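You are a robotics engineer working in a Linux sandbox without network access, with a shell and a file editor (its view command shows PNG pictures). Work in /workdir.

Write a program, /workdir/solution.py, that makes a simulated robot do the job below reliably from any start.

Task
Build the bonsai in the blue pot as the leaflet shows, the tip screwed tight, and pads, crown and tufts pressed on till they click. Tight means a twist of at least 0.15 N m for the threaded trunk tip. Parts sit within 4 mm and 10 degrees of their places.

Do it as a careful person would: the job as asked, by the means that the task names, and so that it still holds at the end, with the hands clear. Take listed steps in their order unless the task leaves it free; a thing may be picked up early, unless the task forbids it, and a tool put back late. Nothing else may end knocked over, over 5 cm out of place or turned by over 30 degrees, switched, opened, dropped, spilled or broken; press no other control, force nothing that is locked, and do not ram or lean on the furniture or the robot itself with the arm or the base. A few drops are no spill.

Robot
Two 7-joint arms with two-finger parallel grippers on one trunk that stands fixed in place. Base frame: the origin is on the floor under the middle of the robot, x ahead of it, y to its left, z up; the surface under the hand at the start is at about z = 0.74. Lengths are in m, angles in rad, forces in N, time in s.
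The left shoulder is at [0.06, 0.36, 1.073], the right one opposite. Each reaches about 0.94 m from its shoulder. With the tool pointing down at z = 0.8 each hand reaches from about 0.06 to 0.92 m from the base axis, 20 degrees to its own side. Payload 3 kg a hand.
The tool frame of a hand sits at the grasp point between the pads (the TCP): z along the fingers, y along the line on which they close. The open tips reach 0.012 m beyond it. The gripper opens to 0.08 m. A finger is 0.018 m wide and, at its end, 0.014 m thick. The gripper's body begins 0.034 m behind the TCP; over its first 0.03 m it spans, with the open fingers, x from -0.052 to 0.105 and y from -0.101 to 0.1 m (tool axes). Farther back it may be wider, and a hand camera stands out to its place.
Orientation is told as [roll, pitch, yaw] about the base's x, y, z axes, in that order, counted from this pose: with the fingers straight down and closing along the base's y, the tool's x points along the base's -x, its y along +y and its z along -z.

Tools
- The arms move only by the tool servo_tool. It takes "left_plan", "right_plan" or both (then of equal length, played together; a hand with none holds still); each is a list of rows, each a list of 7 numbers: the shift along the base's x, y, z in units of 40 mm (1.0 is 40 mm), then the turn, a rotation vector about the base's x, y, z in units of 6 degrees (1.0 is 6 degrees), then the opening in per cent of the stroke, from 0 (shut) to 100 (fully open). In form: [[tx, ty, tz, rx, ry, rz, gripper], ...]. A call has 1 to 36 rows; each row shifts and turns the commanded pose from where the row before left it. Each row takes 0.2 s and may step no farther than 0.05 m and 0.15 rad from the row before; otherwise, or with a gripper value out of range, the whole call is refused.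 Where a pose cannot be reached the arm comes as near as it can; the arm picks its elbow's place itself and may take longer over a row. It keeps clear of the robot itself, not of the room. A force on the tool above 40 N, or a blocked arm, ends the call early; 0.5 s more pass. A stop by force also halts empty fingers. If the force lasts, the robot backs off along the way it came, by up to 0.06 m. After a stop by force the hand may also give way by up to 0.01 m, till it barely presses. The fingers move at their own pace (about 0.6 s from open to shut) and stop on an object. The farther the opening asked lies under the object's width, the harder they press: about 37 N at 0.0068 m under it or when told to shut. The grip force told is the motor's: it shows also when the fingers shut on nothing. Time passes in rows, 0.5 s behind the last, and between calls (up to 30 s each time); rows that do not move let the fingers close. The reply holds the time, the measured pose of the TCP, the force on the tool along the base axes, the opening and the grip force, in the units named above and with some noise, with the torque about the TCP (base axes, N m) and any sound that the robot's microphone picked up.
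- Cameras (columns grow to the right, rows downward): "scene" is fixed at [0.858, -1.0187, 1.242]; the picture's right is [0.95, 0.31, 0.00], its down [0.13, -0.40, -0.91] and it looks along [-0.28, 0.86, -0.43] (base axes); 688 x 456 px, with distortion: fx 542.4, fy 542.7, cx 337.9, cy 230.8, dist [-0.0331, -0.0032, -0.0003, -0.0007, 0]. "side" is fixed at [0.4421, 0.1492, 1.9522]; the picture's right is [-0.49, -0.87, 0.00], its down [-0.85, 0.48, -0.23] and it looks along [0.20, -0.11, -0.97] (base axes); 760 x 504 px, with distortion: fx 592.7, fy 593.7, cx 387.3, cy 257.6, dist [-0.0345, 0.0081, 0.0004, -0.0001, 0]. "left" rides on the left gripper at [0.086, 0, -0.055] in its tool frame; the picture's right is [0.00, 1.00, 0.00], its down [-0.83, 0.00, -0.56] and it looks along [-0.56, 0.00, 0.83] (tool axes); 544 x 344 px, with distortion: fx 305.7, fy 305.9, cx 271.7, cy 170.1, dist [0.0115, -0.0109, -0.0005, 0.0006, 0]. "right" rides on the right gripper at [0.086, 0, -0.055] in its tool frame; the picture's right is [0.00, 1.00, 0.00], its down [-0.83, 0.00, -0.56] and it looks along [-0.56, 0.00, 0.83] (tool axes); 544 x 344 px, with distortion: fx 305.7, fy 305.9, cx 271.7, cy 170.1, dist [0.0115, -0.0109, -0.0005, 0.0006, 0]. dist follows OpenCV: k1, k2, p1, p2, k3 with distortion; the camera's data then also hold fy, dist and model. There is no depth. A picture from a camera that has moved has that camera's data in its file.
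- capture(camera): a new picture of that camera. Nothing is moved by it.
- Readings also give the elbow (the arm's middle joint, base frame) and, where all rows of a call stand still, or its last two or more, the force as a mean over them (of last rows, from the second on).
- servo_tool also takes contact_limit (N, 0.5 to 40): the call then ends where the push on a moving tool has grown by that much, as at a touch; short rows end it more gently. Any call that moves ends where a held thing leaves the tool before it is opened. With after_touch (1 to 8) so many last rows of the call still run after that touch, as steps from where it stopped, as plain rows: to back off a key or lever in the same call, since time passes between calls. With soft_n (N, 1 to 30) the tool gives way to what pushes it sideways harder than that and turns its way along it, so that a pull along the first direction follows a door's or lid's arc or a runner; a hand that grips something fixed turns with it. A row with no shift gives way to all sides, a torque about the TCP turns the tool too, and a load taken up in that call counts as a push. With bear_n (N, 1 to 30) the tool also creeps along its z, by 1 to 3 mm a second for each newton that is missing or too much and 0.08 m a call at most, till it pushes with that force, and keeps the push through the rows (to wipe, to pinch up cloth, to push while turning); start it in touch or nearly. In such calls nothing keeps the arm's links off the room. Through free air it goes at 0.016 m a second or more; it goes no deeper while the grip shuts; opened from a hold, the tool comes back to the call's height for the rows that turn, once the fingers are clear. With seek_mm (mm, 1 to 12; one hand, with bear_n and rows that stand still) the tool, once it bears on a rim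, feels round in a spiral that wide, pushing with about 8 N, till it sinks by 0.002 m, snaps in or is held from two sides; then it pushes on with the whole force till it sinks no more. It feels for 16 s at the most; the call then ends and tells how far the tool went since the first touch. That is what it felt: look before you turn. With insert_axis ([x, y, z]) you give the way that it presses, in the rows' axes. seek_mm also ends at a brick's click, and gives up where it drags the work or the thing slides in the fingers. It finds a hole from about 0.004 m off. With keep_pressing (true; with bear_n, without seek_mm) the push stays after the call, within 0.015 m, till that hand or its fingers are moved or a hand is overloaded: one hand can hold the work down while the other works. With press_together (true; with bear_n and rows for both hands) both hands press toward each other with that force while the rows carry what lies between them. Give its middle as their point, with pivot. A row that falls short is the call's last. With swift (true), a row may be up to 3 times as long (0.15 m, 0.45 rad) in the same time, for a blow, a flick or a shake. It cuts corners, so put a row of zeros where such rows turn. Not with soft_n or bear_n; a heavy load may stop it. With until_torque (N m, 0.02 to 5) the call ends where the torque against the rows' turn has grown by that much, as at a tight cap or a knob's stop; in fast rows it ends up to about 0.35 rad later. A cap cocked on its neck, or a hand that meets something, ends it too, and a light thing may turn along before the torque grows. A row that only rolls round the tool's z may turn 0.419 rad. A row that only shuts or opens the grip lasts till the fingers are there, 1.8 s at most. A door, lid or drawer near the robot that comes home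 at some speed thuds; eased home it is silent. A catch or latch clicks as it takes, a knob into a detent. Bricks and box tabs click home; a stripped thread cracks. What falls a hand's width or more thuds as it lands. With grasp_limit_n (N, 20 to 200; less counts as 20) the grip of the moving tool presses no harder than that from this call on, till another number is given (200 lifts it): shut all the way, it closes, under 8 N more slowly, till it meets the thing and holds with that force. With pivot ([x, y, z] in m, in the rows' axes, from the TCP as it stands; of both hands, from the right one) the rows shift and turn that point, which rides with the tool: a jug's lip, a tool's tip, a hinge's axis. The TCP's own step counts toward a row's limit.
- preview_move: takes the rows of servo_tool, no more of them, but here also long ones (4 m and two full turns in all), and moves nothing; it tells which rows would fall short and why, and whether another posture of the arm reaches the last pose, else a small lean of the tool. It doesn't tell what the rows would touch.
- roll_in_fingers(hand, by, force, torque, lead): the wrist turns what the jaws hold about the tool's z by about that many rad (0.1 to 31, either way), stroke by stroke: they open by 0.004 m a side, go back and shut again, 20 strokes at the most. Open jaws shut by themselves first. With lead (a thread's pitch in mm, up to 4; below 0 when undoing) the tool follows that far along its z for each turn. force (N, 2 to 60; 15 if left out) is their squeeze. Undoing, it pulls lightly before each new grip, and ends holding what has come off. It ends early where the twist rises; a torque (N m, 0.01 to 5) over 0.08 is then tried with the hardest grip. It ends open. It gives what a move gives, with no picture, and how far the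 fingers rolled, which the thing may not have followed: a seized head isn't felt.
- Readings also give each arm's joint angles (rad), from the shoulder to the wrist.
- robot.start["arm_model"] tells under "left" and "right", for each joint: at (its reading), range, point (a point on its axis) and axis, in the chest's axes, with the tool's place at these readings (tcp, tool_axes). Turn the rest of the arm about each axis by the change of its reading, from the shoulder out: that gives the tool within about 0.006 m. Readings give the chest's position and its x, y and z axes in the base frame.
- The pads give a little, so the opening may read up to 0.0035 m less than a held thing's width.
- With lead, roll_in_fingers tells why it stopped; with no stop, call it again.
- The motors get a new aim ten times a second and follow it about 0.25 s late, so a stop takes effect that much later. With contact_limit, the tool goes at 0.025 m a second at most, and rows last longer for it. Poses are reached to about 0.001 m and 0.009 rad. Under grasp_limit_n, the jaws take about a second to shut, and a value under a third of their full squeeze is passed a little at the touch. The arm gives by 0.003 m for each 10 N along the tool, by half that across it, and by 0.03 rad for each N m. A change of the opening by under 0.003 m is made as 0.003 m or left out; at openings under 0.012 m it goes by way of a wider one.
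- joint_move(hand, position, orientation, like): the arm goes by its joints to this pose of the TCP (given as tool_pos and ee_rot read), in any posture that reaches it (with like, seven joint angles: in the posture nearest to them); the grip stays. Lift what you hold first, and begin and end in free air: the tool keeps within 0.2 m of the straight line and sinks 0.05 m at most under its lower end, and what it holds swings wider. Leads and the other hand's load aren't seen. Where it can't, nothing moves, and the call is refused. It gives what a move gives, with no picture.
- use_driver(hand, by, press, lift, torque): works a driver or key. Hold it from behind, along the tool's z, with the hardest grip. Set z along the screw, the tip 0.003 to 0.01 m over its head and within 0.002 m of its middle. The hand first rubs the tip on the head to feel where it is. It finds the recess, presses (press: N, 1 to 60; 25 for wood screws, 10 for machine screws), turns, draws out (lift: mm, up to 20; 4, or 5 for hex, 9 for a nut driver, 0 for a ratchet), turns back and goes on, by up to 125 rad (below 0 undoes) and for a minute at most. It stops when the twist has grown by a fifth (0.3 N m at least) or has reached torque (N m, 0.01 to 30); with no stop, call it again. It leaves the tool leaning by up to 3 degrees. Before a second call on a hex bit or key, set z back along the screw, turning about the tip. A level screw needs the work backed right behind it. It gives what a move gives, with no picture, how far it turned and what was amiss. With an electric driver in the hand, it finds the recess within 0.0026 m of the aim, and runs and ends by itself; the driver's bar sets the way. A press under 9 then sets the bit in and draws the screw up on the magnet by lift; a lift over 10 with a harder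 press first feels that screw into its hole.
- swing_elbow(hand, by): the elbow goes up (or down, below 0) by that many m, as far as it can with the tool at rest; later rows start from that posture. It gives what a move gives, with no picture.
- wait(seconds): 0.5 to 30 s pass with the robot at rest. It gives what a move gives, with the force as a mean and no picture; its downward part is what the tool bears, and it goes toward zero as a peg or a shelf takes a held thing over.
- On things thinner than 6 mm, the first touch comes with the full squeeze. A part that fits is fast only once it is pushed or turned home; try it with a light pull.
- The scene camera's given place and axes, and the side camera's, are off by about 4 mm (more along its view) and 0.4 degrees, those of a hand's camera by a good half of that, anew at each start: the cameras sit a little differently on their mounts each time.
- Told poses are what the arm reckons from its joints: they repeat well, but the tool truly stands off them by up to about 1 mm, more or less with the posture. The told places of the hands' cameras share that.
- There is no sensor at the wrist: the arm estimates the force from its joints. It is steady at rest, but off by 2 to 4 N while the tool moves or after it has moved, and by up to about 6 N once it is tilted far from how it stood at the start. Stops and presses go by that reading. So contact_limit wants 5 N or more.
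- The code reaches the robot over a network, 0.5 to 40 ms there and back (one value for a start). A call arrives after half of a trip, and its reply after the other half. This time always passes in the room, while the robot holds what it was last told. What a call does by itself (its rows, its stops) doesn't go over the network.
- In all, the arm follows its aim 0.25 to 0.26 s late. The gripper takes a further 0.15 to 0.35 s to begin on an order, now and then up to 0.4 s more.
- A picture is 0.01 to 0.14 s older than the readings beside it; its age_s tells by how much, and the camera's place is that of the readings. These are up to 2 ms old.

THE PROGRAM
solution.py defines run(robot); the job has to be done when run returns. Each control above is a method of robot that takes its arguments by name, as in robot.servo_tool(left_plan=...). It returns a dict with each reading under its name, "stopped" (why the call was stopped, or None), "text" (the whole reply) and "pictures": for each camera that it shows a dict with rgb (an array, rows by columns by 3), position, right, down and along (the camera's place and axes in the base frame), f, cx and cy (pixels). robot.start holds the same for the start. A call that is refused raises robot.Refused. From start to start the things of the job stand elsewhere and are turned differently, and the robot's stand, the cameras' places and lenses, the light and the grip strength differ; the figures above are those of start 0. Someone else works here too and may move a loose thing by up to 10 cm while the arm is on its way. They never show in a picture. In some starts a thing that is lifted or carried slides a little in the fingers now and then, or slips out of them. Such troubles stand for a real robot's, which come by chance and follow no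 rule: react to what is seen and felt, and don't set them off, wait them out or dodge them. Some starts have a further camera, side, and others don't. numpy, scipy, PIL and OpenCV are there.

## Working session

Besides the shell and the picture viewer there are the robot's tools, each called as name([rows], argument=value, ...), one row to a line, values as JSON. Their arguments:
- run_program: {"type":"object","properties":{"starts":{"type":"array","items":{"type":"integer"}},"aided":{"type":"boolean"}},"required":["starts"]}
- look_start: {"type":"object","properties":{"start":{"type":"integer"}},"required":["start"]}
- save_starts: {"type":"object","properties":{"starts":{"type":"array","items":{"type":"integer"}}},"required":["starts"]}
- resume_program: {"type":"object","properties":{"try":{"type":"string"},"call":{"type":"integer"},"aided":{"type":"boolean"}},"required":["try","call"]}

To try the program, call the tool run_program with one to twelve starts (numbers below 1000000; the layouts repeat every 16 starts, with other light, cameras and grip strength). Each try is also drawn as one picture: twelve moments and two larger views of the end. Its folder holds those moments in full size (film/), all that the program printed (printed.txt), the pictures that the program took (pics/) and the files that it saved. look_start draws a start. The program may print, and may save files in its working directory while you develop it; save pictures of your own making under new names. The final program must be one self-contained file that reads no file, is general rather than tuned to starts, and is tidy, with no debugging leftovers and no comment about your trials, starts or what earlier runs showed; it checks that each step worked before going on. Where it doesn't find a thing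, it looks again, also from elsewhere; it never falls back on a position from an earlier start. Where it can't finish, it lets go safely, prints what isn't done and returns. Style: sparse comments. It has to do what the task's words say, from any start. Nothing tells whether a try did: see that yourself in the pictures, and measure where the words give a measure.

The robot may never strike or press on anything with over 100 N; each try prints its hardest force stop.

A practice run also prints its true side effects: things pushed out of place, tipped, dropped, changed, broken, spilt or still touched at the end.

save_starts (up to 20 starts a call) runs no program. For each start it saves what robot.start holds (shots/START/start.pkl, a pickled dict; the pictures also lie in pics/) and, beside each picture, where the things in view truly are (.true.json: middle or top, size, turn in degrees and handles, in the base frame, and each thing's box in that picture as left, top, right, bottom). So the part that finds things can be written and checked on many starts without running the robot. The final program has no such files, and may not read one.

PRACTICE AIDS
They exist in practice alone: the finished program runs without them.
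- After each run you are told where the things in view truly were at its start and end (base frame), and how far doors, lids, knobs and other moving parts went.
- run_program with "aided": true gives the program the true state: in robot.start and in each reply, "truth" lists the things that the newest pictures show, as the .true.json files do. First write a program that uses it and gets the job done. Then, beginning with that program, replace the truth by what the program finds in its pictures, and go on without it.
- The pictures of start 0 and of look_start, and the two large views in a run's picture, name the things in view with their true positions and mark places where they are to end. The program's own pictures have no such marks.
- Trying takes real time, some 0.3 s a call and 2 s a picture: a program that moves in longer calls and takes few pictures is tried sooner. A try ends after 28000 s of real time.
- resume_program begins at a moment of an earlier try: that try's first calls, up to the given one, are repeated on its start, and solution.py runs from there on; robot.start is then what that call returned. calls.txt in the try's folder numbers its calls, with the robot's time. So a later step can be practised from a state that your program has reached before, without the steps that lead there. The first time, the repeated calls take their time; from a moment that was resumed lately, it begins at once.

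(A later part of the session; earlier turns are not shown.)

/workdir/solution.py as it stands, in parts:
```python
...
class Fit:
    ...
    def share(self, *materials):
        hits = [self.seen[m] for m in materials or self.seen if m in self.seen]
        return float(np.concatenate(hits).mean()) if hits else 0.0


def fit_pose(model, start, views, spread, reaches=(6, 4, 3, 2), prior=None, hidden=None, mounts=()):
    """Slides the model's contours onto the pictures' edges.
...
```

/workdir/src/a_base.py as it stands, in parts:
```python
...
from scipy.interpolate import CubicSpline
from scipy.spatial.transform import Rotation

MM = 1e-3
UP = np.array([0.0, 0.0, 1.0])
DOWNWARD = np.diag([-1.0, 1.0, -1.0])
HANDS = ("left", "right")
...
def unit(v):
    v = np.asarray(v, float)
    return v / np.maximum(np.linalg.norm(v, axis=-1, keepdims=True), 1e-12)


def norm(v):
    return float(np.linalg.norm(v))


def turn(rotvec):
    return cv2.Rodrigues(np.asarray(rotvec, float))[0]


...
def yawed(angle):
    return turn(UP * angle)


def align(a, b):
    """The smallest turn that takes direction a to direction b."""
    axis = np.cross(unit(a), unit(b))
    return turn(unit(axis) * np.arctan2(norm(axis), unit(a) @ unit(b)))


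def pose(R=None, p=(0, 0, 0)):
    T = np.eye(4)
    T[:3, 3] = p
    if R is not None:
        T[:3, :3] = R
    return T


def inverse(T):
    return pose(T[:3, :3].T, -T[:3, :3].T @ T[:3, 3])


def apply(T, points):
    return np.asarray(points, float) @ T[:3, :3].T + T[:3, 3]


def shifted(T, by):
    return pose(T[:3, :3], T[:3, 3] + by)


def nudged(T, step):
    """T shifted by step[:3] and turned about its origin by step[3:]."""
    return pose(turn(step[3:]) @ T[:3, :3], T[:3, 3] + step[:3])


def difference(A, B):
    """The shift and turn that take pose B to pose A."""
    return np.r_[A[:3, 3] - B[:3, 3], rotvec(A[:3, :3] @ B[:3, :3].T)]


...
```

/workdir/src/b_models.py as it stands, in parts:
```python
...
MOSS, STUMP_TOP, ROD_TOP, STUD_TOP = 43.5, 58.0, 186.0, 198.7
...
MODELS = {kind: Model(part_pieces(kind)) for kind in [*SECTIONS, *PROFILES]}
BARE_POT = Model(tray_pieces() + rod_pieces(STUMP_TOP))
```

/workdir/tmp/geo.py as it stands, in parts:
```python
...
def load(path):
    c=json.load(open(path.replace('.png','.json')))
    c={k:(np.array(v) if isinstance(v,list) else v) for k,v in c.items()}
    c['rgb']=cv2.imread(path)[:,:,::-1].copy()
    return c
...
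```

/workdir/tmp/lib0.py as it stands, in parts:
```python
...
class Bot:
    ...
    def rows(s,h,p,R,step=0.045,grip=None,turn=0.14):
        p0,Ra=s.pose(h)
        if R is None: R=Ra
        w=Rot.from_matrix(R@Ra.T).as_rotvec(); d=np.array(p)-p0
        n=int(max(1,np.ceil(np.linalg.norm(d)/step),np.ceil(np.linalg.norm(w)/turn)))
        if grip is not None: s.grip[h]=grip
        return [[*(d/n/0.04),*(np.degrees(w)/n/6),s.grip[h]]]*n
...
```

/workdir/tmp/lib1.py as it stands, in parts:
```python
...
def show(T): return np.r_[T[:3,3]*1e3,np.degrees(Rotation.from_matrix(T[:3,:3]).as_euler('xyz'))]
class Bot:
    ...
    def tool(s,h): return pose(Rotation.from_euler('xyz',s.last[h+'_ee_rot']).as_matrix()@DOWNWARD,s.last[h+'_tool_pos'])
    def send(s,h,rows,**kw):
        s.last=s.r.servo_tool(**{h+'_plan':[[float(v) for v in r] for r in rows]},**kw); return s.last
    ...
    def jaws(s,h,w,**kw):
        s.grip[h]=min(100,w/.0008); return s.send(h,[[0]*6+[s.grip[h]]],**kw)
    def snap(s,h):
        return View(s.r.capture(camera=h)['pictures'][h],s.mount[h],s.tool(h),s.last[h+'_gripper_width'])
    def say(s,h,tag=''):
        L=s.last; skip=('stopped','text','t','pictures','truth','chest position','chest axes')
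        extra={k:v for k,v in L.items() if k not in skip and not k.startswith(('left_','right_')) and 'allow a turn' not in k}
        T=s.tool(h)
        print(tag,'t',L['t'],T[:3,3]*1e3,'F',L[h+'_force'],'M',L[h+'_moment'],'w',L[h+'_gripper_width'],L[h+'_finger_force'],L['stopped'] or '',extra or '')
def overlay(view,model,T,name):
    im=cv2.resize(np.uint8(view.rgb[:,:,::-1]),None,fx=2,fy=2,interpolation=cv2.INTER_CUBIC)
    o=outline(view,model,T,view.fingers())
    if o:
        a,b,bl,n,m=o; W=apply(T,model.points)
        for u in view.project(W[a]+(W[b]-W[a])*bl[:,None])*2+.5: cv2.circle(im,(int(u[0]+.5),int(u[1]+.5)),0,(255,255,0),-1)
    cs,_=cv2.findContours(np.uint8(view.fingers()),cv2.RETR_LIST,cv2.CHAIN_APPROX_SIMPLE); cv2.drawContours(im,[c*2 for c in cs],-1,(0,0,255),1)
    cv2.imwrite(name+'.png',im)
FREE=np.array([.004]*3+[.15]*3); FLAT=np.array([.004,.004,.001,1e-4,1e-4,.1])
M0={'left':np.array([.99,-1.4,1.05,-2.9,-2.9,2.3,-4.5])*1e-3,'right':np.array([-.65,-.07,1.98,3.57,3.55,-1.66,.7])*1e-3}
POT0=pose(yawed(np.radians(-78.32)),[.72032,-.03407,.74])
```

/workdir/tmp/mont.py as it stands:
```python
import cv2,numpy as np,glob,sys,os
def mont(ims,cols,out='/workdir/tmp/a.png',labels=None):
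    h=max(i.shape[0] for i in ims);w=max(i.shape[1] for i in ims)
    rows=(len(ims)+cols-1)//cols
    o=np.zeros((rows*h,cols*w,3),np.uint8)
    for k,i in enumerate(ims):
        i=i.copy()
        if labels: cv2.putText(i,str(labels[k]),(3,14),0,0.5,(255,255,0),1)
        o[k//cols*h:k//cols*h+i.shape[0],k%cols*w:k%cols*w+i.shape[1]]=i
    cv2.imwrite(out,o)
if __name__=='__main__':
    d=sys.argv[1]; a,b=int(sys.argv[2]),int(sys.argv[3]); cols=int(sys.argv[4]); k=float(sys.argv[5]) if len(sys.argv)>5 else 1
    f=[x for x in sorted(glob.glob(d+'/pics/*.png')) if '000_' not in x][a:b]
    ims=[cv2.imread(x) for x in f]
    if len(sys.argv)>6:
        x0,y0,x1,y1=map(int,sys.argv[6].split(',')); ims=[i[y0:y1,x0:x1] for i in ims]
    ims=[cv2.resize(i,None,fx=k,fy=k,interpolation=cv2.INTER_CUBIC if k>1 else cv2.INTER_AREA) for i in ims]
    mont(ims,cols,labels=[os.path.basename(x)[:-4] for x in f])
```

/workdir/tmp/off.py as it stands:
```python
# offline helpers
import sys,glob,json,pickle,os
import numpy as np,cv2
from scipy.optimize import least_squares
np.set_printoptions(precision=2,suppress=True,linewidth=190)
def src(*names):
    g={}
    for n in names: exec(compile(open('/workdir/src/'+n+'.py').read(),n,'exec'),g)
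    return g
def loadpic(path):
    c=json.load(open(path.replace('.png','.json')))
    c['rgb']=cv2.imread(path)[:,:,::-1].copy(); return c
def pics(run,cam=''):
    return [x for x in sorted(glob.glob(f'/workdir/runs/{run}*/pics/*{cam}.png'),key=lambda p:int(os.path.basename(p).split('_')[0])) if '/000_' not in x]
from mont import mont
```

View /workdir/tmp/a.png

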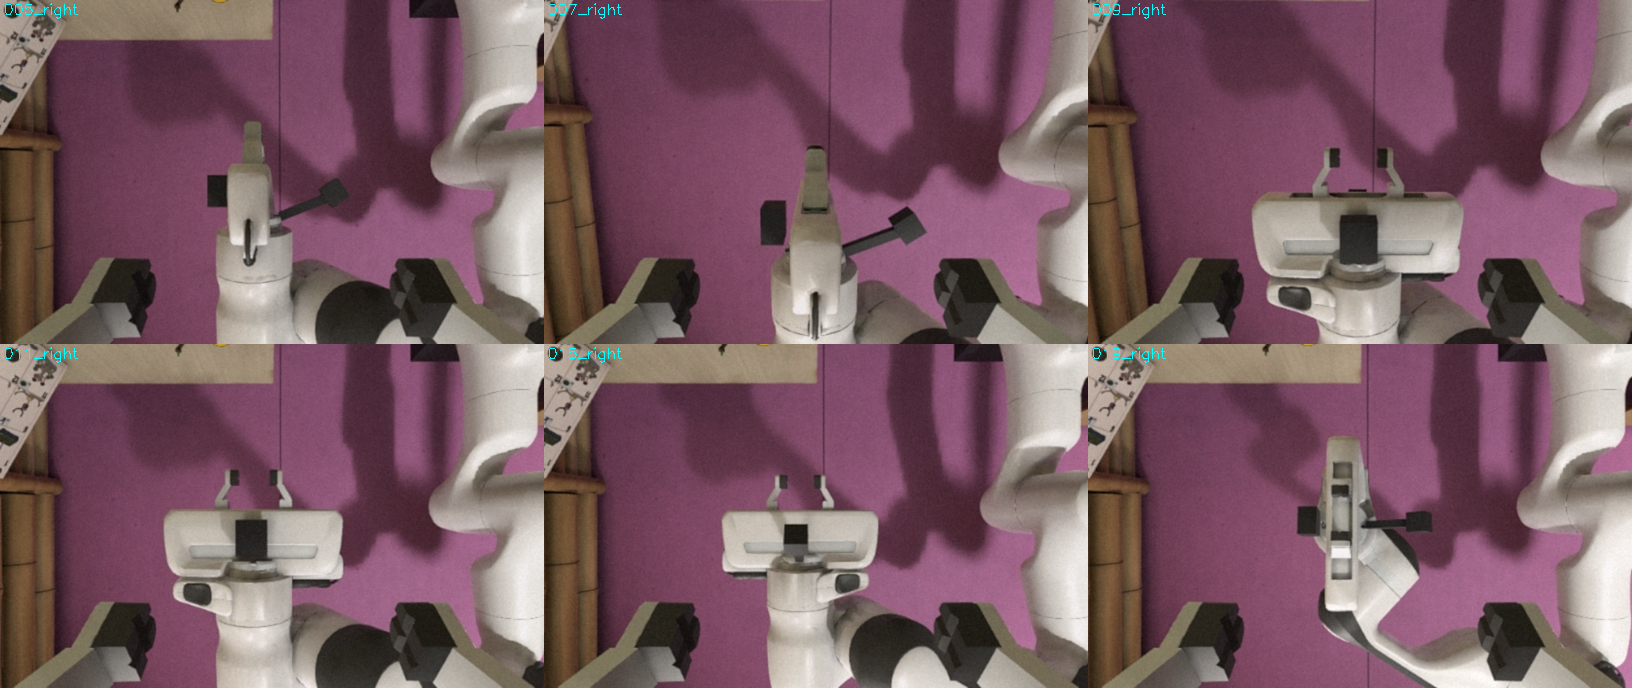

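```bash
cd /workdir; cat > src/d_arm.py <<'E'


# ---------------------------------------------------------------- reach and clearance

class Chain:
    """An arm's kinematics, for many postures at once."""

    def __init__(self, model, chest):
        self.at, self.range = np.array(model["at"]), np.array(model["range"])
        self.axis = unit(np.array(model["axis"]) @ chest[:3, :3].T)
        self.point = apply(chest, model["point"])
        self.tool = chest @ pose(Rotation.from_matrix(np.array(model["tool_axes"]).T).as_matrix(), model["tcp"])

    def forward(self, q):
        """Tool poses, and each joint's axis and a point on it."""
        T = np.tile(np.eye(4), (len(q), 1, 1))
        axes, points, step = np.zeros((len(q), 7, 3)), np.zeros((len(q), 7, 3)), T.copy()
        for j, (axis, point) in enumerate(zip(self.axis, self.point)):
            axes[:, j], points[:, j] = T[:, :3, :3] @ axis, T[:, :3, :3] @ point + T[:, :3, 3]
            step[:, :3, :3] = Rotation.from_rotvec(np.outer(q[:, j] - self.at[j], axis)).as_matrix()
            step[:, :3, 3] = point - step[:, :3, :3] @ point
            T = T @ step
        return T @ self.tool, axes, points

    def solve(self, goals, seed=None):
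        """Postures for the goals with the elbow up, and how far each keeps from the joints' ends (below 0: missed)."""
        low, high = self.range.T
        q = np.tile(self.at if seed is None else seed, (len(goals), 1))
        for _ in range(30):
            T, axes, points = self.forward(q)
            spin = Rotation.from_matrix(goals[:, :3, :3] @ T[:, :3, :3].transpose(0, 2, 1)).as_rotvec()
            miss = np.c_[goals[:, :3, 3] - T[:, :3, 3], 0.3 * spin]
            J = np.concatenate([np.cross(axes, T[:, None, :3, 3] - points), 0.3 * axes], -1)
            drift = -q * [0, 0, 0.3, 0, 0.05, 0, 0]
            rest = miss - np.einsum("nji,nj->ni", J, drift)
            step = drift + (J @ np.linalg.solve(J.transpose(0, 2, 1) @ J + 4e-4 * np.eye(6), rest[..., None]))[..., 0]
            q = q + step / np.maximum(np.abs(step[:, :6]).max(1, keepdims=True) / 0.35, 1)
            q[:, :6] = np.clip(q[:, :6], low[:6] + [0, 0, 0, STRAIGHT, 0, 0], high[:6])
        middle = (low[6] + high[6]) / 2
        q[:, 6] = (q[:, 6] - middle + np.pi) % (2 * np.pi) - np.pi + middle
        slack = np.minimum(q - low - [0, 0, 0, STRAIGHT, 0, 0, 0], high - q).min(1)
        missed = np.linalg.norm(miss, axis=1)
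        return np.clip(q, low, high), np.where(missed < 0.002, slack, -missed)

    def links(self, q):
        """Balls that cover the wrist and the forearm."""
        _, axes, points = self.forward(q)
        wrist, elbow, side = points[:, 5], points[:, 3], axes[:, 5]
        centres = [wrist + (elbow - wrist) * along + side * aside
                   for along in (0, 0.25, 0.5, 0.75) for aside in (-0.06, 0, 0.06)]
        return np.concatenate([np.stack(centres, 1), np.full((len(q), len(centres), 1), 0.057)], -1)


STRAIGHT = 0.42  # the elbow's reading, above its lower end, at full stretch
# The hand in the tool frame, as boxes (x0, x1, y0, y1, z0, z1) with a rounding radius, in mm.
HAND_BOXES = [(-20, 20, -101, 101, -45, -34, 0), (-27, 27, -102, 102, -60, -45, 0), (-32, 32, -103, 103, -107, -60, 0),
              (-53, -28, -16, 16, -85, -44, 0), (73, 106, -16, 16, -86, -50, 0), (28, 55, -8, 8, -102, -78, 0),
              (55, 80, -8, 8, -92, -68, 0), (-25, 25, -92, 92, -140, -107, 0), (0, 0, 0, 0, -215, -112, 46)]


def hand_boxes(width):
    y = width / 2 / MM
    fingers = [(-x, x, *sorted((s * (y + y0), s * (y + y1))), z0, z1, 0) for s in (-1, 1)
               for x, y0, y1, z0, z1 in ((9.5, 0, 15, -10, 12), (10, 4, 21, -20, -10), (11, 8, 27, -34, -20))]
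    return np.array(fingers + HAND_BOXES, float) * MM


def placed(T, balls):
    return np.c_[apply(T, balls[:, :3]), balls[:, 3]]


def hand_gap(tools, width, balls, floor):
    """For each tool pose, the least distance from the hand to the balls and to the floor."""
    boxes = hand_boxes(width)
    centre, half = (boxes[:, 1:6:2] + boxes[:, 0:6:2]) / 2, (boxes[:, 1:6:2] - boxes[:, 0:6:2]) / 2
    up = tools[:, 2, :3]
    lowest = (tools[:, 2, 3, None] + up @ centre.T - np.abs(up) @ half.T - boxes[:, 6]).min(1)
    gap = np.full(len(tools), 0.1)
    for i, T in enumerate(tools):
        local = (balls[:, :3] - T[:3, 3]) @ T[:3, :3]
        near = np.all(np.abs(local - [0.026, 0, -0.125]) < np.array([0.12, 0.145, 0.18]) + balls[:, 3:], 1)
        if near.any():
            outside = np.abs(local[near, None] - centre) - half
            depth = np.linalg.norm(np.maximum(outside, 0), axis=-1) + np.minimum(outside.max(-1), 0)
            gap[i] = (depth - boxes[:, 6] - balls[near, 3:]).min()
    return gap, lowest - floor


def ball_gap(movers, balls):
    """For each set of moving balls, its least distance to the fixed ones."""
    if not len(balls):
        return np.full(len(movers), 0.1)
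    return np.array([(cdist(m[:, :3], balls[:, :3]) - m[:, 3:] - balls[:, 3]).min() for m in movers])
E
sed -i 's/^from scipy.spatial.transform import Rotation/from scipy.spatial.distance import cdist\nfrom scipy.spatial.transform import Rotation/' src/a_base.py
cat > tmp/c1.py <<'E'
from off import *
import time
g=src('a_base','b_models','c_view','d_arm'); globals().update(g)
d=pickle.load(open('/workdir/shots/0/start.pkl','rb'))
chest=pose(np.array(d['chest axes']).T,d['chest position'])
C={h:Chain(d['arm_model'][h],chest) for h in HANDS}
def T_(x,y,z,yaw=0,pitch=0): return pose(yawed(np.radians(yaw))@turn([0,-np.radians(pitch),0])@DOWNWARD,[x,y,z])
print(C['right'].solve(np.array([T_(.6868,-.0647,.8183,11.68)])), [0.321, 0.771, 0.14, 1.607, -0.141, 0.77, 0.318])
print(C['left'].solve(np.array([T_(.4505,.3996,1.05,0)])), [0.066, -0.457, -0.161, 2.588, -0.084, 1.005, -0.033])
q,s=C['left'].solve(np.array([T_(x,.36,.76,0) for x in np.arange(.8,.9,.01)])); print(np.c_[q,s])
print(T_(0,0,0,0,30))
# horizontal tools at stud
t=time.time()
for pitch in (60,80,100,112,-60,-80,-100,-112):
    q,s=C['left'].solve(np.array([T_(.734,-.023,.95,y,pitch) for y in range(0,360,15)])); print(pitch,s)
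print(time.time()-t)
E
cd tmp; python3 c1.py
```

```text
(array([[ 0.44,  0.77,  0.01,  1.61, -0.01,  0.77,  0.24]]), array([0.96])) [0.321, 0.771, 0.14, 1.607, -0.141, 0.77, 0.318]
(array([[-0.1 , -0.45, -0.  ,  2.59, -0.  ,  1.  , -0.1 ]]), array([0.45])) [0.066, -0.457, -0.161, 2.588, -0.084, 1.005, -0.033]
[[ 0.    1.03 -0.    1.29  0.    0.83 -0.    0.7 ]
 [ 0.    1.07 -0.    1.21  0.    0.86 -0.    0.66]
 [ 0.    1.11 -0.    1.13  0.    0.9  -0.    0.61]
 [ 0.    1.16 -0.    1.04  0.    0.94 -0.    0.52]
 [ 0.    1.21 -0.    0.93  0.    1.   -0.    0.41]
 [ 0.    1.29 -0.    0.79  0.    1.06 -0.    0.27]
 [-0.    1.44 -0.    0.52  0.    1.19  0.   -0.01]
 [-0.    1.5  -0.    0.52  0.    1.23  0.   -0.08]
 [-0.    1.54 -0.    0.52  0.    1.27  0.   -0.13]
 [-0.    1.57 -0.    0.52  0.    1.31  0.   -0.17]]
[[-0.87  0.    0.5   0.  ]
 [ 0.    1.    0.    0.  ]
 [-0.5   0.   -0.87  0.  ]
 [ 0.    0.    0.    1.  ]]
60 [-0.04  0.04  0.07  0.08  0.13 -0.22 -0.54 -0.47 -0.62 -0.58 -0.62 -0.7  -0.74 -0.59 -0.56 -0.23  0.2   0.69  0.93  1.05  0.47  0.16  0.11  0.19]
80 [-0.05 -0.23 -0.19 -0.06 -0.02 -0.3  -0.83 -0.66 -0.74 -0.73 -0.7  -0.67 -0.74 -0.68 -0.77 -0.32 -0.04  0.64  0.89 -0.    0.22 -0.11 -0.13 -0.1 ]
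100 [ 0.16 -0.04 -0.22 -0.14 -0.1  -0.33 -0.72 -0.93 -0.88 -0.8  -0.78 -0.73 -0.84 -0.94 -0.8  -0.36 -0.12  0.54  0.76  0.21 -0.15 -0.2  -0.31 -0.17]
112 [ 0.23  0.03 -0.17 -0.15 -0.14 -0.29 -0.51 -0.69 -0.77 -0.81 -0.77 -0.71 -0.82 -0.78 -0.58 -0.32 -0.15  0.45  0.66 -0.   -0.21 -0.2  -0.29 -0.19]
-60 [-0.62 -0.52 -0.6  -0.23  0.2   0.68  0.93  0.97  1.02  0.73  0.28  0.49 -0.04  1.05  0.94  0.7   0.25 -0.22 -0.57 -0.54 -0.62 -0.61 -0.54 -0.6 ]
-80 [-0.73 -0.72 -0.62 -0.32 -0.04  0.64  0.89  1.    0.66  0.23 -0.08 -0.22 -0.34  1.    0.9   0.65 -0.02 -0.3  -0.88 -0.62 -0.66 -0.63 -0.73 -0.63]
-100 [-0.82 -0.84 -0.98 -0.37 -0.12  0.54  0.76  0.82  0.5   0.14 -0.06 -0.1  -0.05  0.81  0.77  0.56 -0.1  -0.33 -0.77 -0.83 -0.81 -0.79 -0.83 -0.82]
-112 [-0.76 -0.78 -0.73 -0.33 -0.15  0.45  0.66  0.76  0.47  0.17 -0.03 -0.05 -0.03  0.75  0.66  0.47 -0.14 -0.3  -0.52 -0.57 -0.6  -0.66 -0.73 -0.74]
0.12249469757080078
```

```bash
cd /workdir; cat > tmp/lib2.py <<'E'
def chains(robot):
    s=robot.start; chest=pose(np.array(s['chest axes']).T,s['chest position'])
    return {h:Chain(s['arm_model'][h],chest) for h in HANDS}
class Bot2(Bot):
    def __init__(s,robot):
        Bot.__init__(s,robot); s.C=chains(robot); s.aim={h:s.tool(h) for h in HANDS}; s.mount={h:M0[h].copy() for h in HANDS}
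        s.grip={h:(0 if robot.start[h+'_finger_force']>15 else s.grip[h]) for h in HANDS}
    def path(s,h,poses,step=.045,still=0,gain=.3,**kw):
        at=nudged(s.aim[h],difference(s.tool(h),s.aim[h])*gain); rows=[]
        for T in poses:
            d=difference(T,at); n=int(max(1,np.ceil(norm(d[:3])/step),np.ceil(norm(d[3:])/.14)))
            rows+=[[*(d[:3]/n/.04),*(np.degrees(d[3:])/n/6),s.grip[h]]]*n; at=T
        rows+=[[0]*6+[s.grip[h]]]*still
        s.aim[h]=at
        while rows:
            s.send(h,rows[:36],**kw); rows=rows[36:]
            if s.last['stopped']: s.aim[h]=s.tool(h); break
        return s.last
    def go(s,h,T,**kw): return s.path(h,[T],**kw)
    def travel(s,h,T):
        C=s.C[h]; q0=np.array(s.last[h+'_joint angles']); q1,sl=C.solve(T[None]); print('slack',sl,q1)
        n=int(np.abs(q1[0]-q0).max()/.08)+2
        P=C.forward(q0+np.linspace(0,1,n)[1:-1,None]*(q1[0]-q0))[0]
        s.path(h,[*P,T]); print('reached',difference(s.tool(h),T)*1e3,s.last[h+'_joint angles'])
    def sync(s,h): s.aim[h]=s.tool(h)
E
cat > tmp/mk.sh <<'E'
#!/bin/bash
cd /workdir; cat src/a_base.py src/b_models.py src/c_view.py src/d_arm.py tmp/lib1.py tmp/lib2.py - > solution.py
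E
tmp/mk.sh <<'E'
def run(robot):
    b=Bot2(robot); h='left'
    B=np.array([.5159,.1511,.7563]); a=unit([-.44,-.82,-.37]); z=unit(-UP+a*a[2]); R=np.c_[a,np.cross(z,a),z]
    G=pose(R,B+.011*a-.004*z)
    b.grip[h]=50
    b.travel(h,shifted(G,[0,0,.15])); b.snap(h)
    b.go(h,shifted(G,[0,0,.06])); v=b.snap(h)
    T0=pose(align(UP,a),B); f=fit_pose(MODELS['tip'],T0,[v],FREE); print(show(f.T),f.T[:3,2],f.share()); overlay(v,MODELS['tip'],f.T,'o1')
    b.go(h,G,step=.02); b.say(h,'at'); b.snap(h)
    b.jaws(h,0); b.say(h,'shut'); b.snap(h)
    b.go(h,shifted(G,[0,0,.25])); b.say(h,'up'); v=b.snap(h)
    Th=b.tool(h)@inverse(G)@T0
    f=fit_pose(MODELS['tip'],Th,[v],FREE); H=inverse(b.tool(h))@f.T; print('in hand',H[:3,3]*1e3,H[:3,2],f.share(),np.sqrt(np.diag(f.covariance))*1e3); overlay(v,MODELS['tip'],f.T,'o2')
    stud=apply(POT0,np.array([-8,16,STUD_TOP])*MM)
    W=T_(0,0,0,90,-90); W[:3,3]=stud+[0,0,.04]-W[:3,:3]@H[:3,3]
    b.travel(h,shifted(W,[0,0.05,.05])); b.snap(h); b.go(h,W); v=b.snap(h); b.say(h,'above')
    f=fit_pose(MODELS['tip'],b.tool(h)@H,[v],FREE); H=inverse(b.tool(h))@f.T; print('in hand',H[:3,3]*1e3,H[:3,2],f.share(),np.sqrt(np.diag(f.covariance))*1e3); overlay(v,MODELS['tip'],f.T,'o3')
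    overlay(v,BARE_POT,POT0,'o4')
    b.travel('right',T_(stud[0],stud[1]-.08,stud[2]+.05,90,10)); v=b.snap('right'); overlay(v,MODELS['tip'],f.T,'o5'); overlay(v,BARE_POT,POT0,'o6')
E
```

```text
(no output)
```

run_program(starts=[0])

```text
start 0: the program ran to its end; ended at 22 s after 16 calls; force stops 0; side effects: pine tip is still touched; picture: runs/012_start0/film.png
truly, at the start (base frame, m): glazed pot middle [0.72, -0.035, 0.839], turned -78.0 degrees; large rock middle [0.581, 0.051, 0.76], turned -60.0 degrees; medium rock middle [0.597, -0.028, 0.755], turned 109.0 degrees; small rock middle [0.511, -0.069, 0.753], turned -135.0 degrees; thickest trunk section middle [0.868, 0.169, 0.755], turned 86.0 degrees; thick trunk section middle [0.614, 0.353, 0.768], turned -4.0 degrees; medium trunk section middle [0.601, 0.156, 0.768], turned -91.0 degrees; thin trunk section middle [0.489, 0.243, 0.759], turned 76.0 degrees; thinnest trunk section middle [0.703, 0.189, 0.768], turned 4.0 degrees; blossom tuft middle [0.856, -0.023, 0.75], turned 152.0 degrees; blossom tuft middle [0.581, -0.191, 0.75], turned 3.0 degrees; foliage pad middle [0.683, -0.497, 0.75], turned 6.0 degrees; foliage pad middle [0.539, -0.296, 0.75], turned 144.0 degrees; foliage pad middle [0.563, -0.467, 0.75], turned 43.0 degrees; foliage pad middle [0.583, -0.094, 0.75], turned 0.0 degrees; foliage pad middle [0.788, -0.349, 0.75], turned 141.0 degrees
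truly, at the end (base frame, m): glazed pot middle [0.72, -0.035, 0.839], turned -78.0 degrees; large rock middle [0.581, 0.051, 0.76], turned -60.0 degrees; medium rock middle [0.597, -0.028, 0.755], turned 109.0 degrees; small rock middle [0.511, -0.069, 0.753], turned -135.0 degrees; thickest trunk section middle [0.868, 0.169, 0.755], turned 86.0 degrees; thick trunk section middle [0.614, 0.353, 0.768], turned -4.0 degrees; medium trunk section middle [0.601, 0.156, 0.768], turned -91.0 degrees; thin trunk section middle [0.489, 0.243, 0.759], turned 76.0 degrees; thinnest trunk section middle [0.703, 0.189, 0.768], turned 4.0 degrees; blossom tuft middle [0.856, -0.023, 0.75], turned 152.0 degrees; blossom tuft middle [0.581, -0.191, 0.75], turned 3.0 degrees; foliage pad middle [0.683, -0.497, 0.75], turned 6.0 degrees; foliage pad middle [0.539, -0.296, 0.75], turned 144.0 degrees; foliage pad middle [0.563, -0.467, 0.75], turned 43.0 degrees; foliage pad middle [0.583, -0.094, 0.75], turned 0.0 degrees; foliage pad middle [0.788, -0.349, 0.75], turned 141.0 degrees
slack [0.01] [[ 0.55  0.15 -0.02  2.36 -0.57  0.74  2.06]]
reached [-0.47  0.11 -0.35 -4.78 -1.65 -2.78] [0.543, 0.147, -0.009, 2.36, -0.578, 0.733, 2.063]
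[515.34 150.49 756.44 114.93 -26.69 -40.55] [-0.45 -0.81 -0.38] 0.9224806201550387
at t 7.2 [510.3 140.1 761.7] F [-4.0, 4.9, 15.4] M [0.03, -0.29, 0.05] w 0.039 0.0  
shut t 8.4 [510.6 140.4 757.9] F [1.3, 0.5, 5.8] M [0.34, 0.2, 0.26] w 0.0243 36.6  
up t 10.2 [ 510.9  140.7 1005.3] F [1.6, 2.2, -1.3] M [0.01, 0.14, 0.0] w 0.0243 36.9  
in hand [-8.88 -0.1   4.86] [1.   0.02 0.01] 1.0 [  0.91   1.31   0.69  56.9  104.63  47.77]
slack [1.02] [[0.1  0.69 0.13 1.55 1.63 1.36 0.89]]
reached [-0.27 -0.36 -0.38 -1.57 -3.46  2.2 ] [0.485, 0.724, -0.384, 1.555, 1.887, 1.574, 0.92]
above t 17.2 [734.3 -18.1 987.8] F [3.9, -1.2, 2.7] M [0.22, 0.03, -0.43] w 0.0243 37.2  
in hand [-8.43 -0.49  3.67] [ 1.    0.03 -0.01] 0.9240506329113924 [  0.65   1.14   1.42  32.94  19.72 129.04]
slack [0.94] [[ 0.31  0.58  0.02  1.46  0.18  1.05 -1.33]]
reached [ 0.23  0.2   0.1   1.47  3.94 -1.1 ] [0.159, 0.597, 0.218, 1.459, 0.052, 1.042, -1.258]
```

```bash
cd /workdir/runs/012_start0; python3 - <<'E'
import sys; sys.path.insert(0,'/workdir/tmp')
from off import *
ims=[cv2.resize(cv2.imread(f'o{i}.png'),None,fx=.75,fy=.75,interpolation=cv2.INTER_AREA) for i in (1,2,3,4,5)]
p=pics('012'); ims+=[cv2.resize(cv2.imread(p[2]),None,fx=1.5,fy=1.5)]
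mont(ims,2)
E
```

```text
(no output)
```

View /workdir/tmp/a.png

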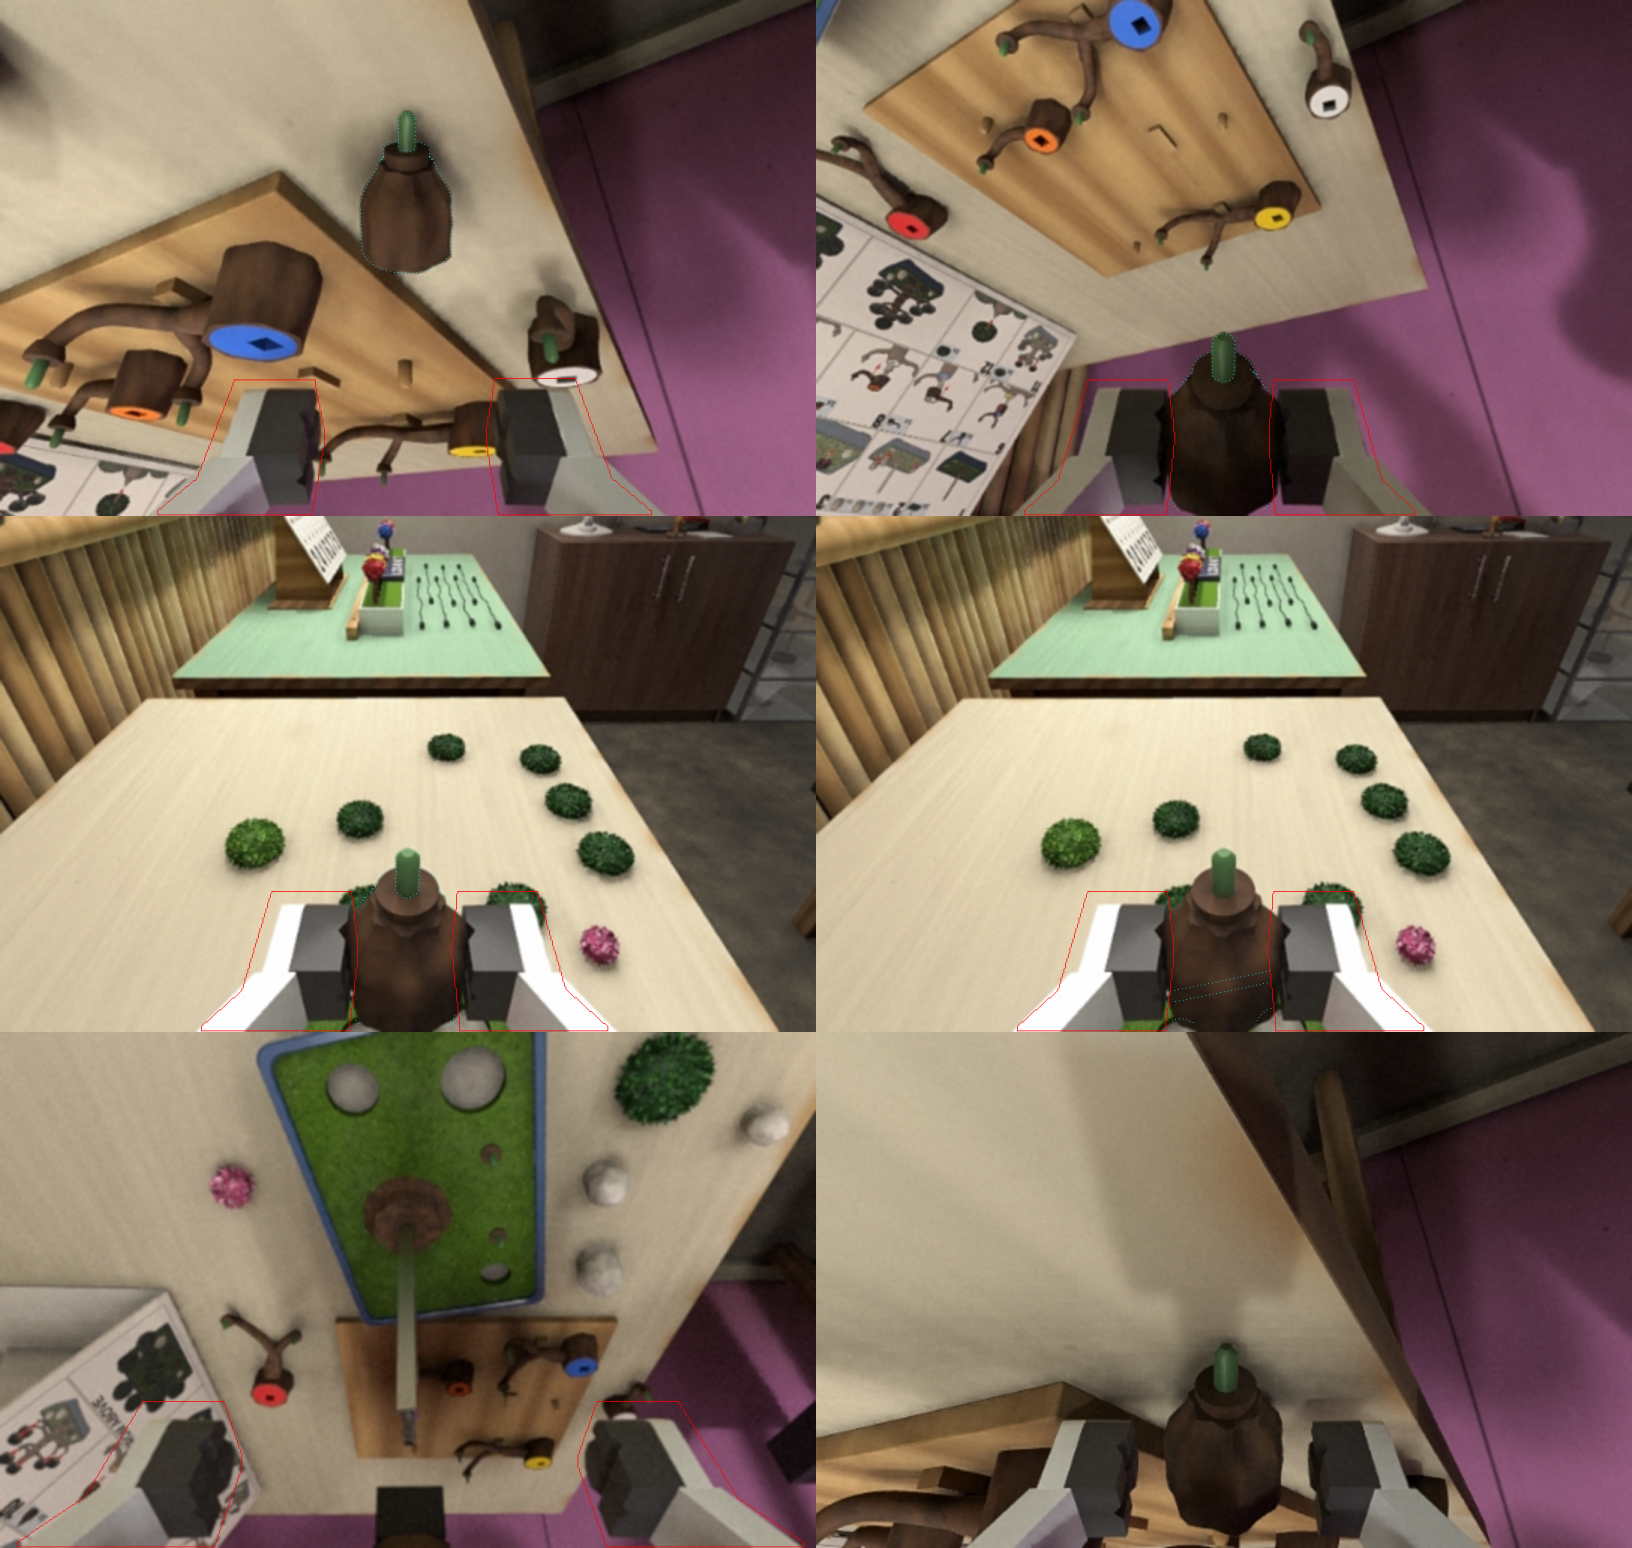

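```bash
cd /workdir; tail -3 runs/012_start0/calls.txt; tmp/mk.sh <<'E'
def run(robot):
    b=Bot2(robot); h='left'
    stud=apply(POT0,np.array([-8,16,STUD_TOP])*MM)
    H=pose(align(UP,[1,.02,0]),[-.0087,-.0002,.0045])
    b.go('right',T_(stud[0],stud[1]-.1,stud[2]+.05,90,0))
    b.go('right',T_(stud[0],stud[1]-.075,stud[2]-.03,90,20))
    W=T_(0,0,0,90,-90); W[:3,3]=stud+[0,0,.004]-W[:3,:3]@H[:3,3]
    b.go(h,W,step=.01); b.say(h,'above'); v=b.snap('right'); overlay(v,MODELS['tip'],b.tool(h)@H,'o1'); overlay(v,BARE_POT,POT0,'o2')
    for i in range(14):
        b.go(h,shifted(W,[0,0,-.003-i*.001]),still=2,gain=0); b.say(h,(apply(b.tool(h),H[:3,3])-stud)*1e3)
        if b.last[h+'_force'][2]>9: break
    b.snap('right')
    b.jaws(h,.04); b.say(h,'open'); b.snap('right'); b.sync(h)
    b.go(h,shifted(b.tool(h),[0,0.06,.02])); b.snap('right'); b.snap(h)
E
```

```text
14 17.3 s capture
15 21.7 s servo_tool
16 21.8 s capture
```

resume_program(try="012_start0", call=16)

```text
start 0: the program ran to its end; ended at 37 s after 18 calls; force stops 0; side effects: none; picture: runs/013_start0/film.png
truly, at the start (base frame, m): glazed pot middle [0.72, -0.035, 0.839], turned -78.0 degrees; large rock middle [0.581, 0.051, 0.76], turned -60.0 degrees; medium rock middle [0.597, -0.028, 0.755], turned 109.0 degrees; small rock middle [0.511, -0.069, 0.753], turned -135.0 degrees; thickest trunk section middle [0.868, 0.169, 0.755], turned 86.0 degrees; thick trunk section middle [0.614, 0.353, 0.768], turned -4.0 degrees; medium trunk section middle [0.601, 0.156, 0.768], turned -91.0 degrees; thin trunk section middle [0.489, 0.243, 0.759], turned 76.0 degrees; thinnest trunk section middle [0.703, 0.189, 0.768], turned 4.0 degrees; blossom tuft middle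 [0.856, -0.023, 0.75], turned 152.0 degrees; blossom tuft middle [0.581, -0.191, 0.75], turned 3.0 degrees; foliage pad middle [0.683, -0.497, 0.75], turned 6.0 degrees; foliage pad middle [0.539, -0.296, 0.75], turned 144.0 degrees; foliage pad middle [0.563, -0.467, 0.75], turned 43.0 degrees; foliage pad middle [0.583, -0.094, 0.75], turned 0.0 degrees; foliage pad middle [0.788, -0.349, 0.75], turned 141.0 degrees
truly, at the end (base frame, m): glazed pot middle [0.72, -0.035, 0.839], turned -78.0 degrees; large rock middle [0.581, 0.051, 0.76], turned -60.0 degrees; medium rock middle [0.597, -0.028, 0.755], turned 109.0 degrees; small rock middle [0.511, -0.069, 0.753], turned -135.0 degrees; thickest trunk section middle [0.868, 0.169, 0.755], turned 86.0 degrees; thick trunk section middle [0.614, 0.353, 0.768], turned -4.0 degrees; medium trunk section middle [0.601, 0.156, 0.768], turned -91.0 degrees; thin trunk section middle [0.489, 0.243, 0.759], turned 76.0 degrees; thinnest trunk section middle [0.703, 0.189, 0.768], turned 4.0 degrees; blossom tuft middle [0.856, -0.023, 0.75], turned 152.0 degrees; blossom tuft middle [0.581, -0.191, 0.75], turned 3.0 degrees; foliage pad middle [0.683, -0.497, 0.75], turned 6.0 degrees; foliage pad middle [0.539, -0.296, 0.75], turned 144.0 degrees; foliage pad middle [0.563, -0.467, 0.75], turned 43.0 degrees; foliage pad middle [0.583, -0.094, 0.75], turned 0.0 degrees; foliage pad middle [0.788, -0.349, 0.75], turned 141.0 degrees
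above t 25.2 [734.9 -17.7 951.9] F [3.3, -1.3, 2.6] M [0.36, -0.08, -0.21] w 0.0243 36.6  
[0.3  0.18 1.01] t 26.4 [734.5 -18.3 948.4] F [4.4, -1.5, 2.5] M [0.15, 0.04, -0.31] w 0.0243 36.8  
[ 0.1   0.08 -0.39] t 27.6 [734.3 -18.4 947. ] F [3.6, -1.6, 2.2] M [0.14, 0.18, -0.24] w 0.0243 37.0  
[ 0.41 -0.12 -1.19] t 28.7 [734.6 -18.6 946.2] F [2.9, -1.3, 3.5] M [0.3, 0.12, -0.19] w 0.0243 36.6  
[ 0.21 -0.12 -1.99] t 29.9 [734.4 -18.6 945.4] F [3.4, -0.4, 2.6] M [0.0, 0.14, -0.33] w 0.0243 36.6  
[ 0.51 -0.21 -3.39] t 31.0 [734.7 -18.7 944. ] F [2.5, 0.0, 3.0] M [0.3, 0.18, -0.14] w 0.0243 37.4  
[ 0.6  -0.32 -4.19] t 32.1 [734.8 -18.8 943.2] F [3.5, 0.3, 4.7] M [0.44, 0.06, -0.23] w 0.0243 37.3  
[ 0.59 -0.33 -4.19] t 33.3 [734.8 -18.8 943.2] F [2.1, 1.3, 8.0] M [0.46, 0.07, -0.25] w 0.0243 37.0  
[ 0.6  -0.34 -4.18] t 34.4 [734.8 -18.8 943.2] F [1.9, 1.3, 9.8] M [0.48, 0.06, -0.23] w 0.0243 37.4  
open t 35.8 [734.8 -18.8 943.1] F [3.5, -0.9, 3.5] M [0.4, -0.01, -0.39] w 0.0403 0.0
```

```bash
cd /workdir/runs/013_start0; python3 - <<'E'
import sys; sys.path.insert(0,'/workdir/tmp')
from off import *
ims=[cv2.resize(cv2.imread(f'o{i}.png'),None,fx=.5,fy=.5,interpolation=cv2.INTER_AREA) for i in (1,)]
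p=pics('013'); print(p); ims+=[cv2.imread(x) for x in p[-5:]]
mont(ims,3)
E
tail -3 calls.txt
```

```text
['/workdir/runs/013_start0/pics/020_right.png', '/workdir/runs/013_start0/pics/024_right.png', '/workdir/runs/013_start0/pics/035_right.png', '/workdir/runs/013_start0/pics/037_right.png', '/workdir/runs/013_start0/pics/039_right.png', '/workdir/runs/013_start0/pics/040_left.png']
32 36.9 s servo_tool
33 37.0 s capture
34 37.0 s capture
```

View /workdir/tmp/a.png

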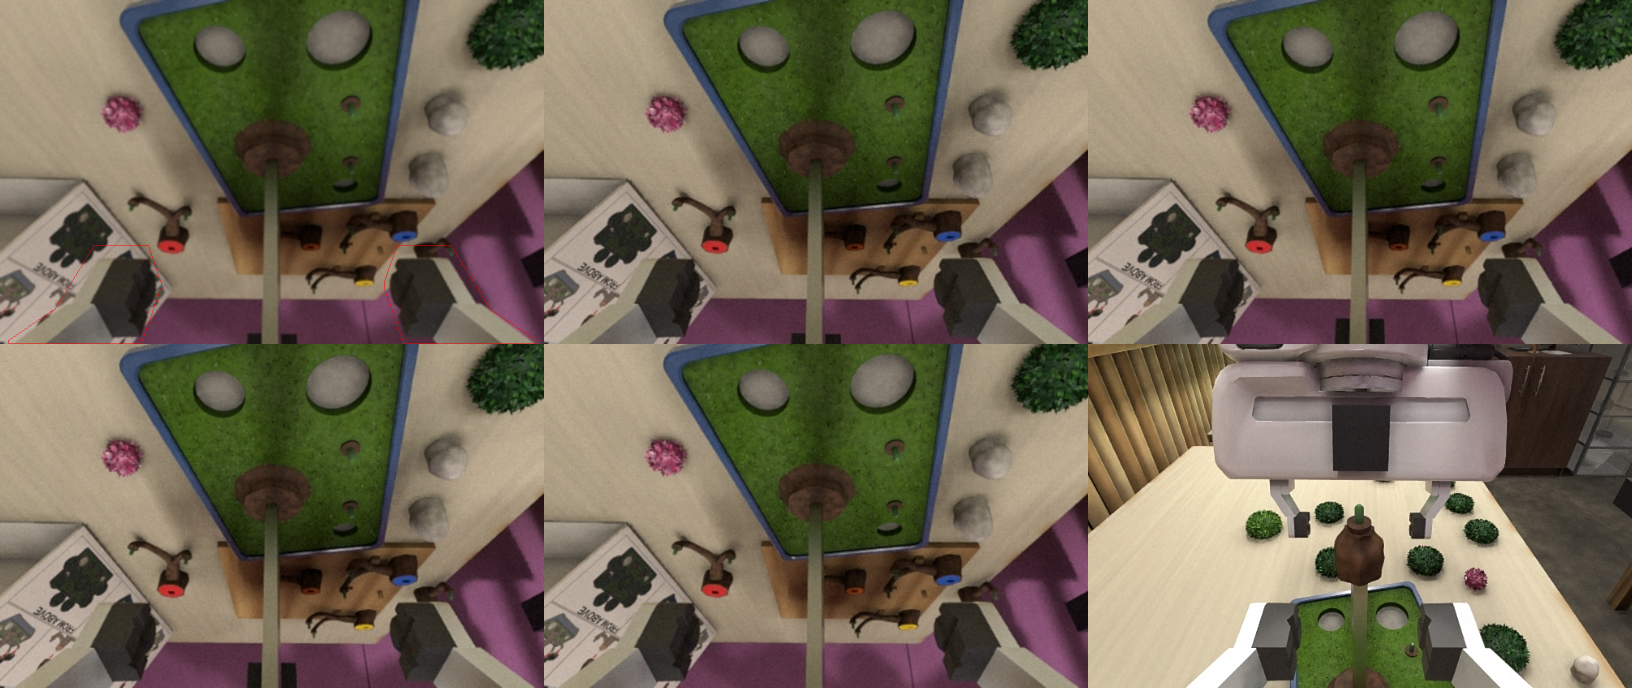

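```bash
cd /workdir; tmp/mk.sh <<'E'
def run(robot):
    b=Bot2(robot); h='left'
    stud=apply(POT0,np.array([-8,16,STUD_TOP])*MM)
    b.go('right',shifted(b.tool('right'),[-.05,-.15,.05])); b.travel('right',T_(.4,-.4,1.05))
    b.go(h,shifted(b.tool(h),[0,0.02,.08])); b.grip[h]=50
    b.travel(h,T_(stud[0],stud[1],stud[2]+.08,-45))
    T=pose(None,stud-[0,0,.0042])
    def look(tag):
        b.sync(h); b.go(h,T_(stud[0],stud[1],stud[2]+.05,-45)); v=b.snap(h)
        f=fit_pose(MODELS['tip'],T,[v],np.array([.0003,.0003,.01,.005,.005,.001]),reaches=(12,8,4,2)); print(tag,(f.T[:3,3]-stud)*1e3,f.share()); overlay(v,MODELS['tip'],f.T,'o'+tag); return f.T
    T=look('a')
    for k in range(3):
        b.go(h,T_(stud[0],stud[1],T[2,3]+.015,-45),step=.02); b.say(h,'at')
        b.last=robot.roll_in_fingers(hand=h,by=6.28 if k==0 else 20,lead=1 if k==0 else 1.5,torque=.2); b.say(h,'rolled'); print(b.last['text'][:300], b.last['text'][-300:])
        T=look(str(k))
E
```

```text
(no output)
```

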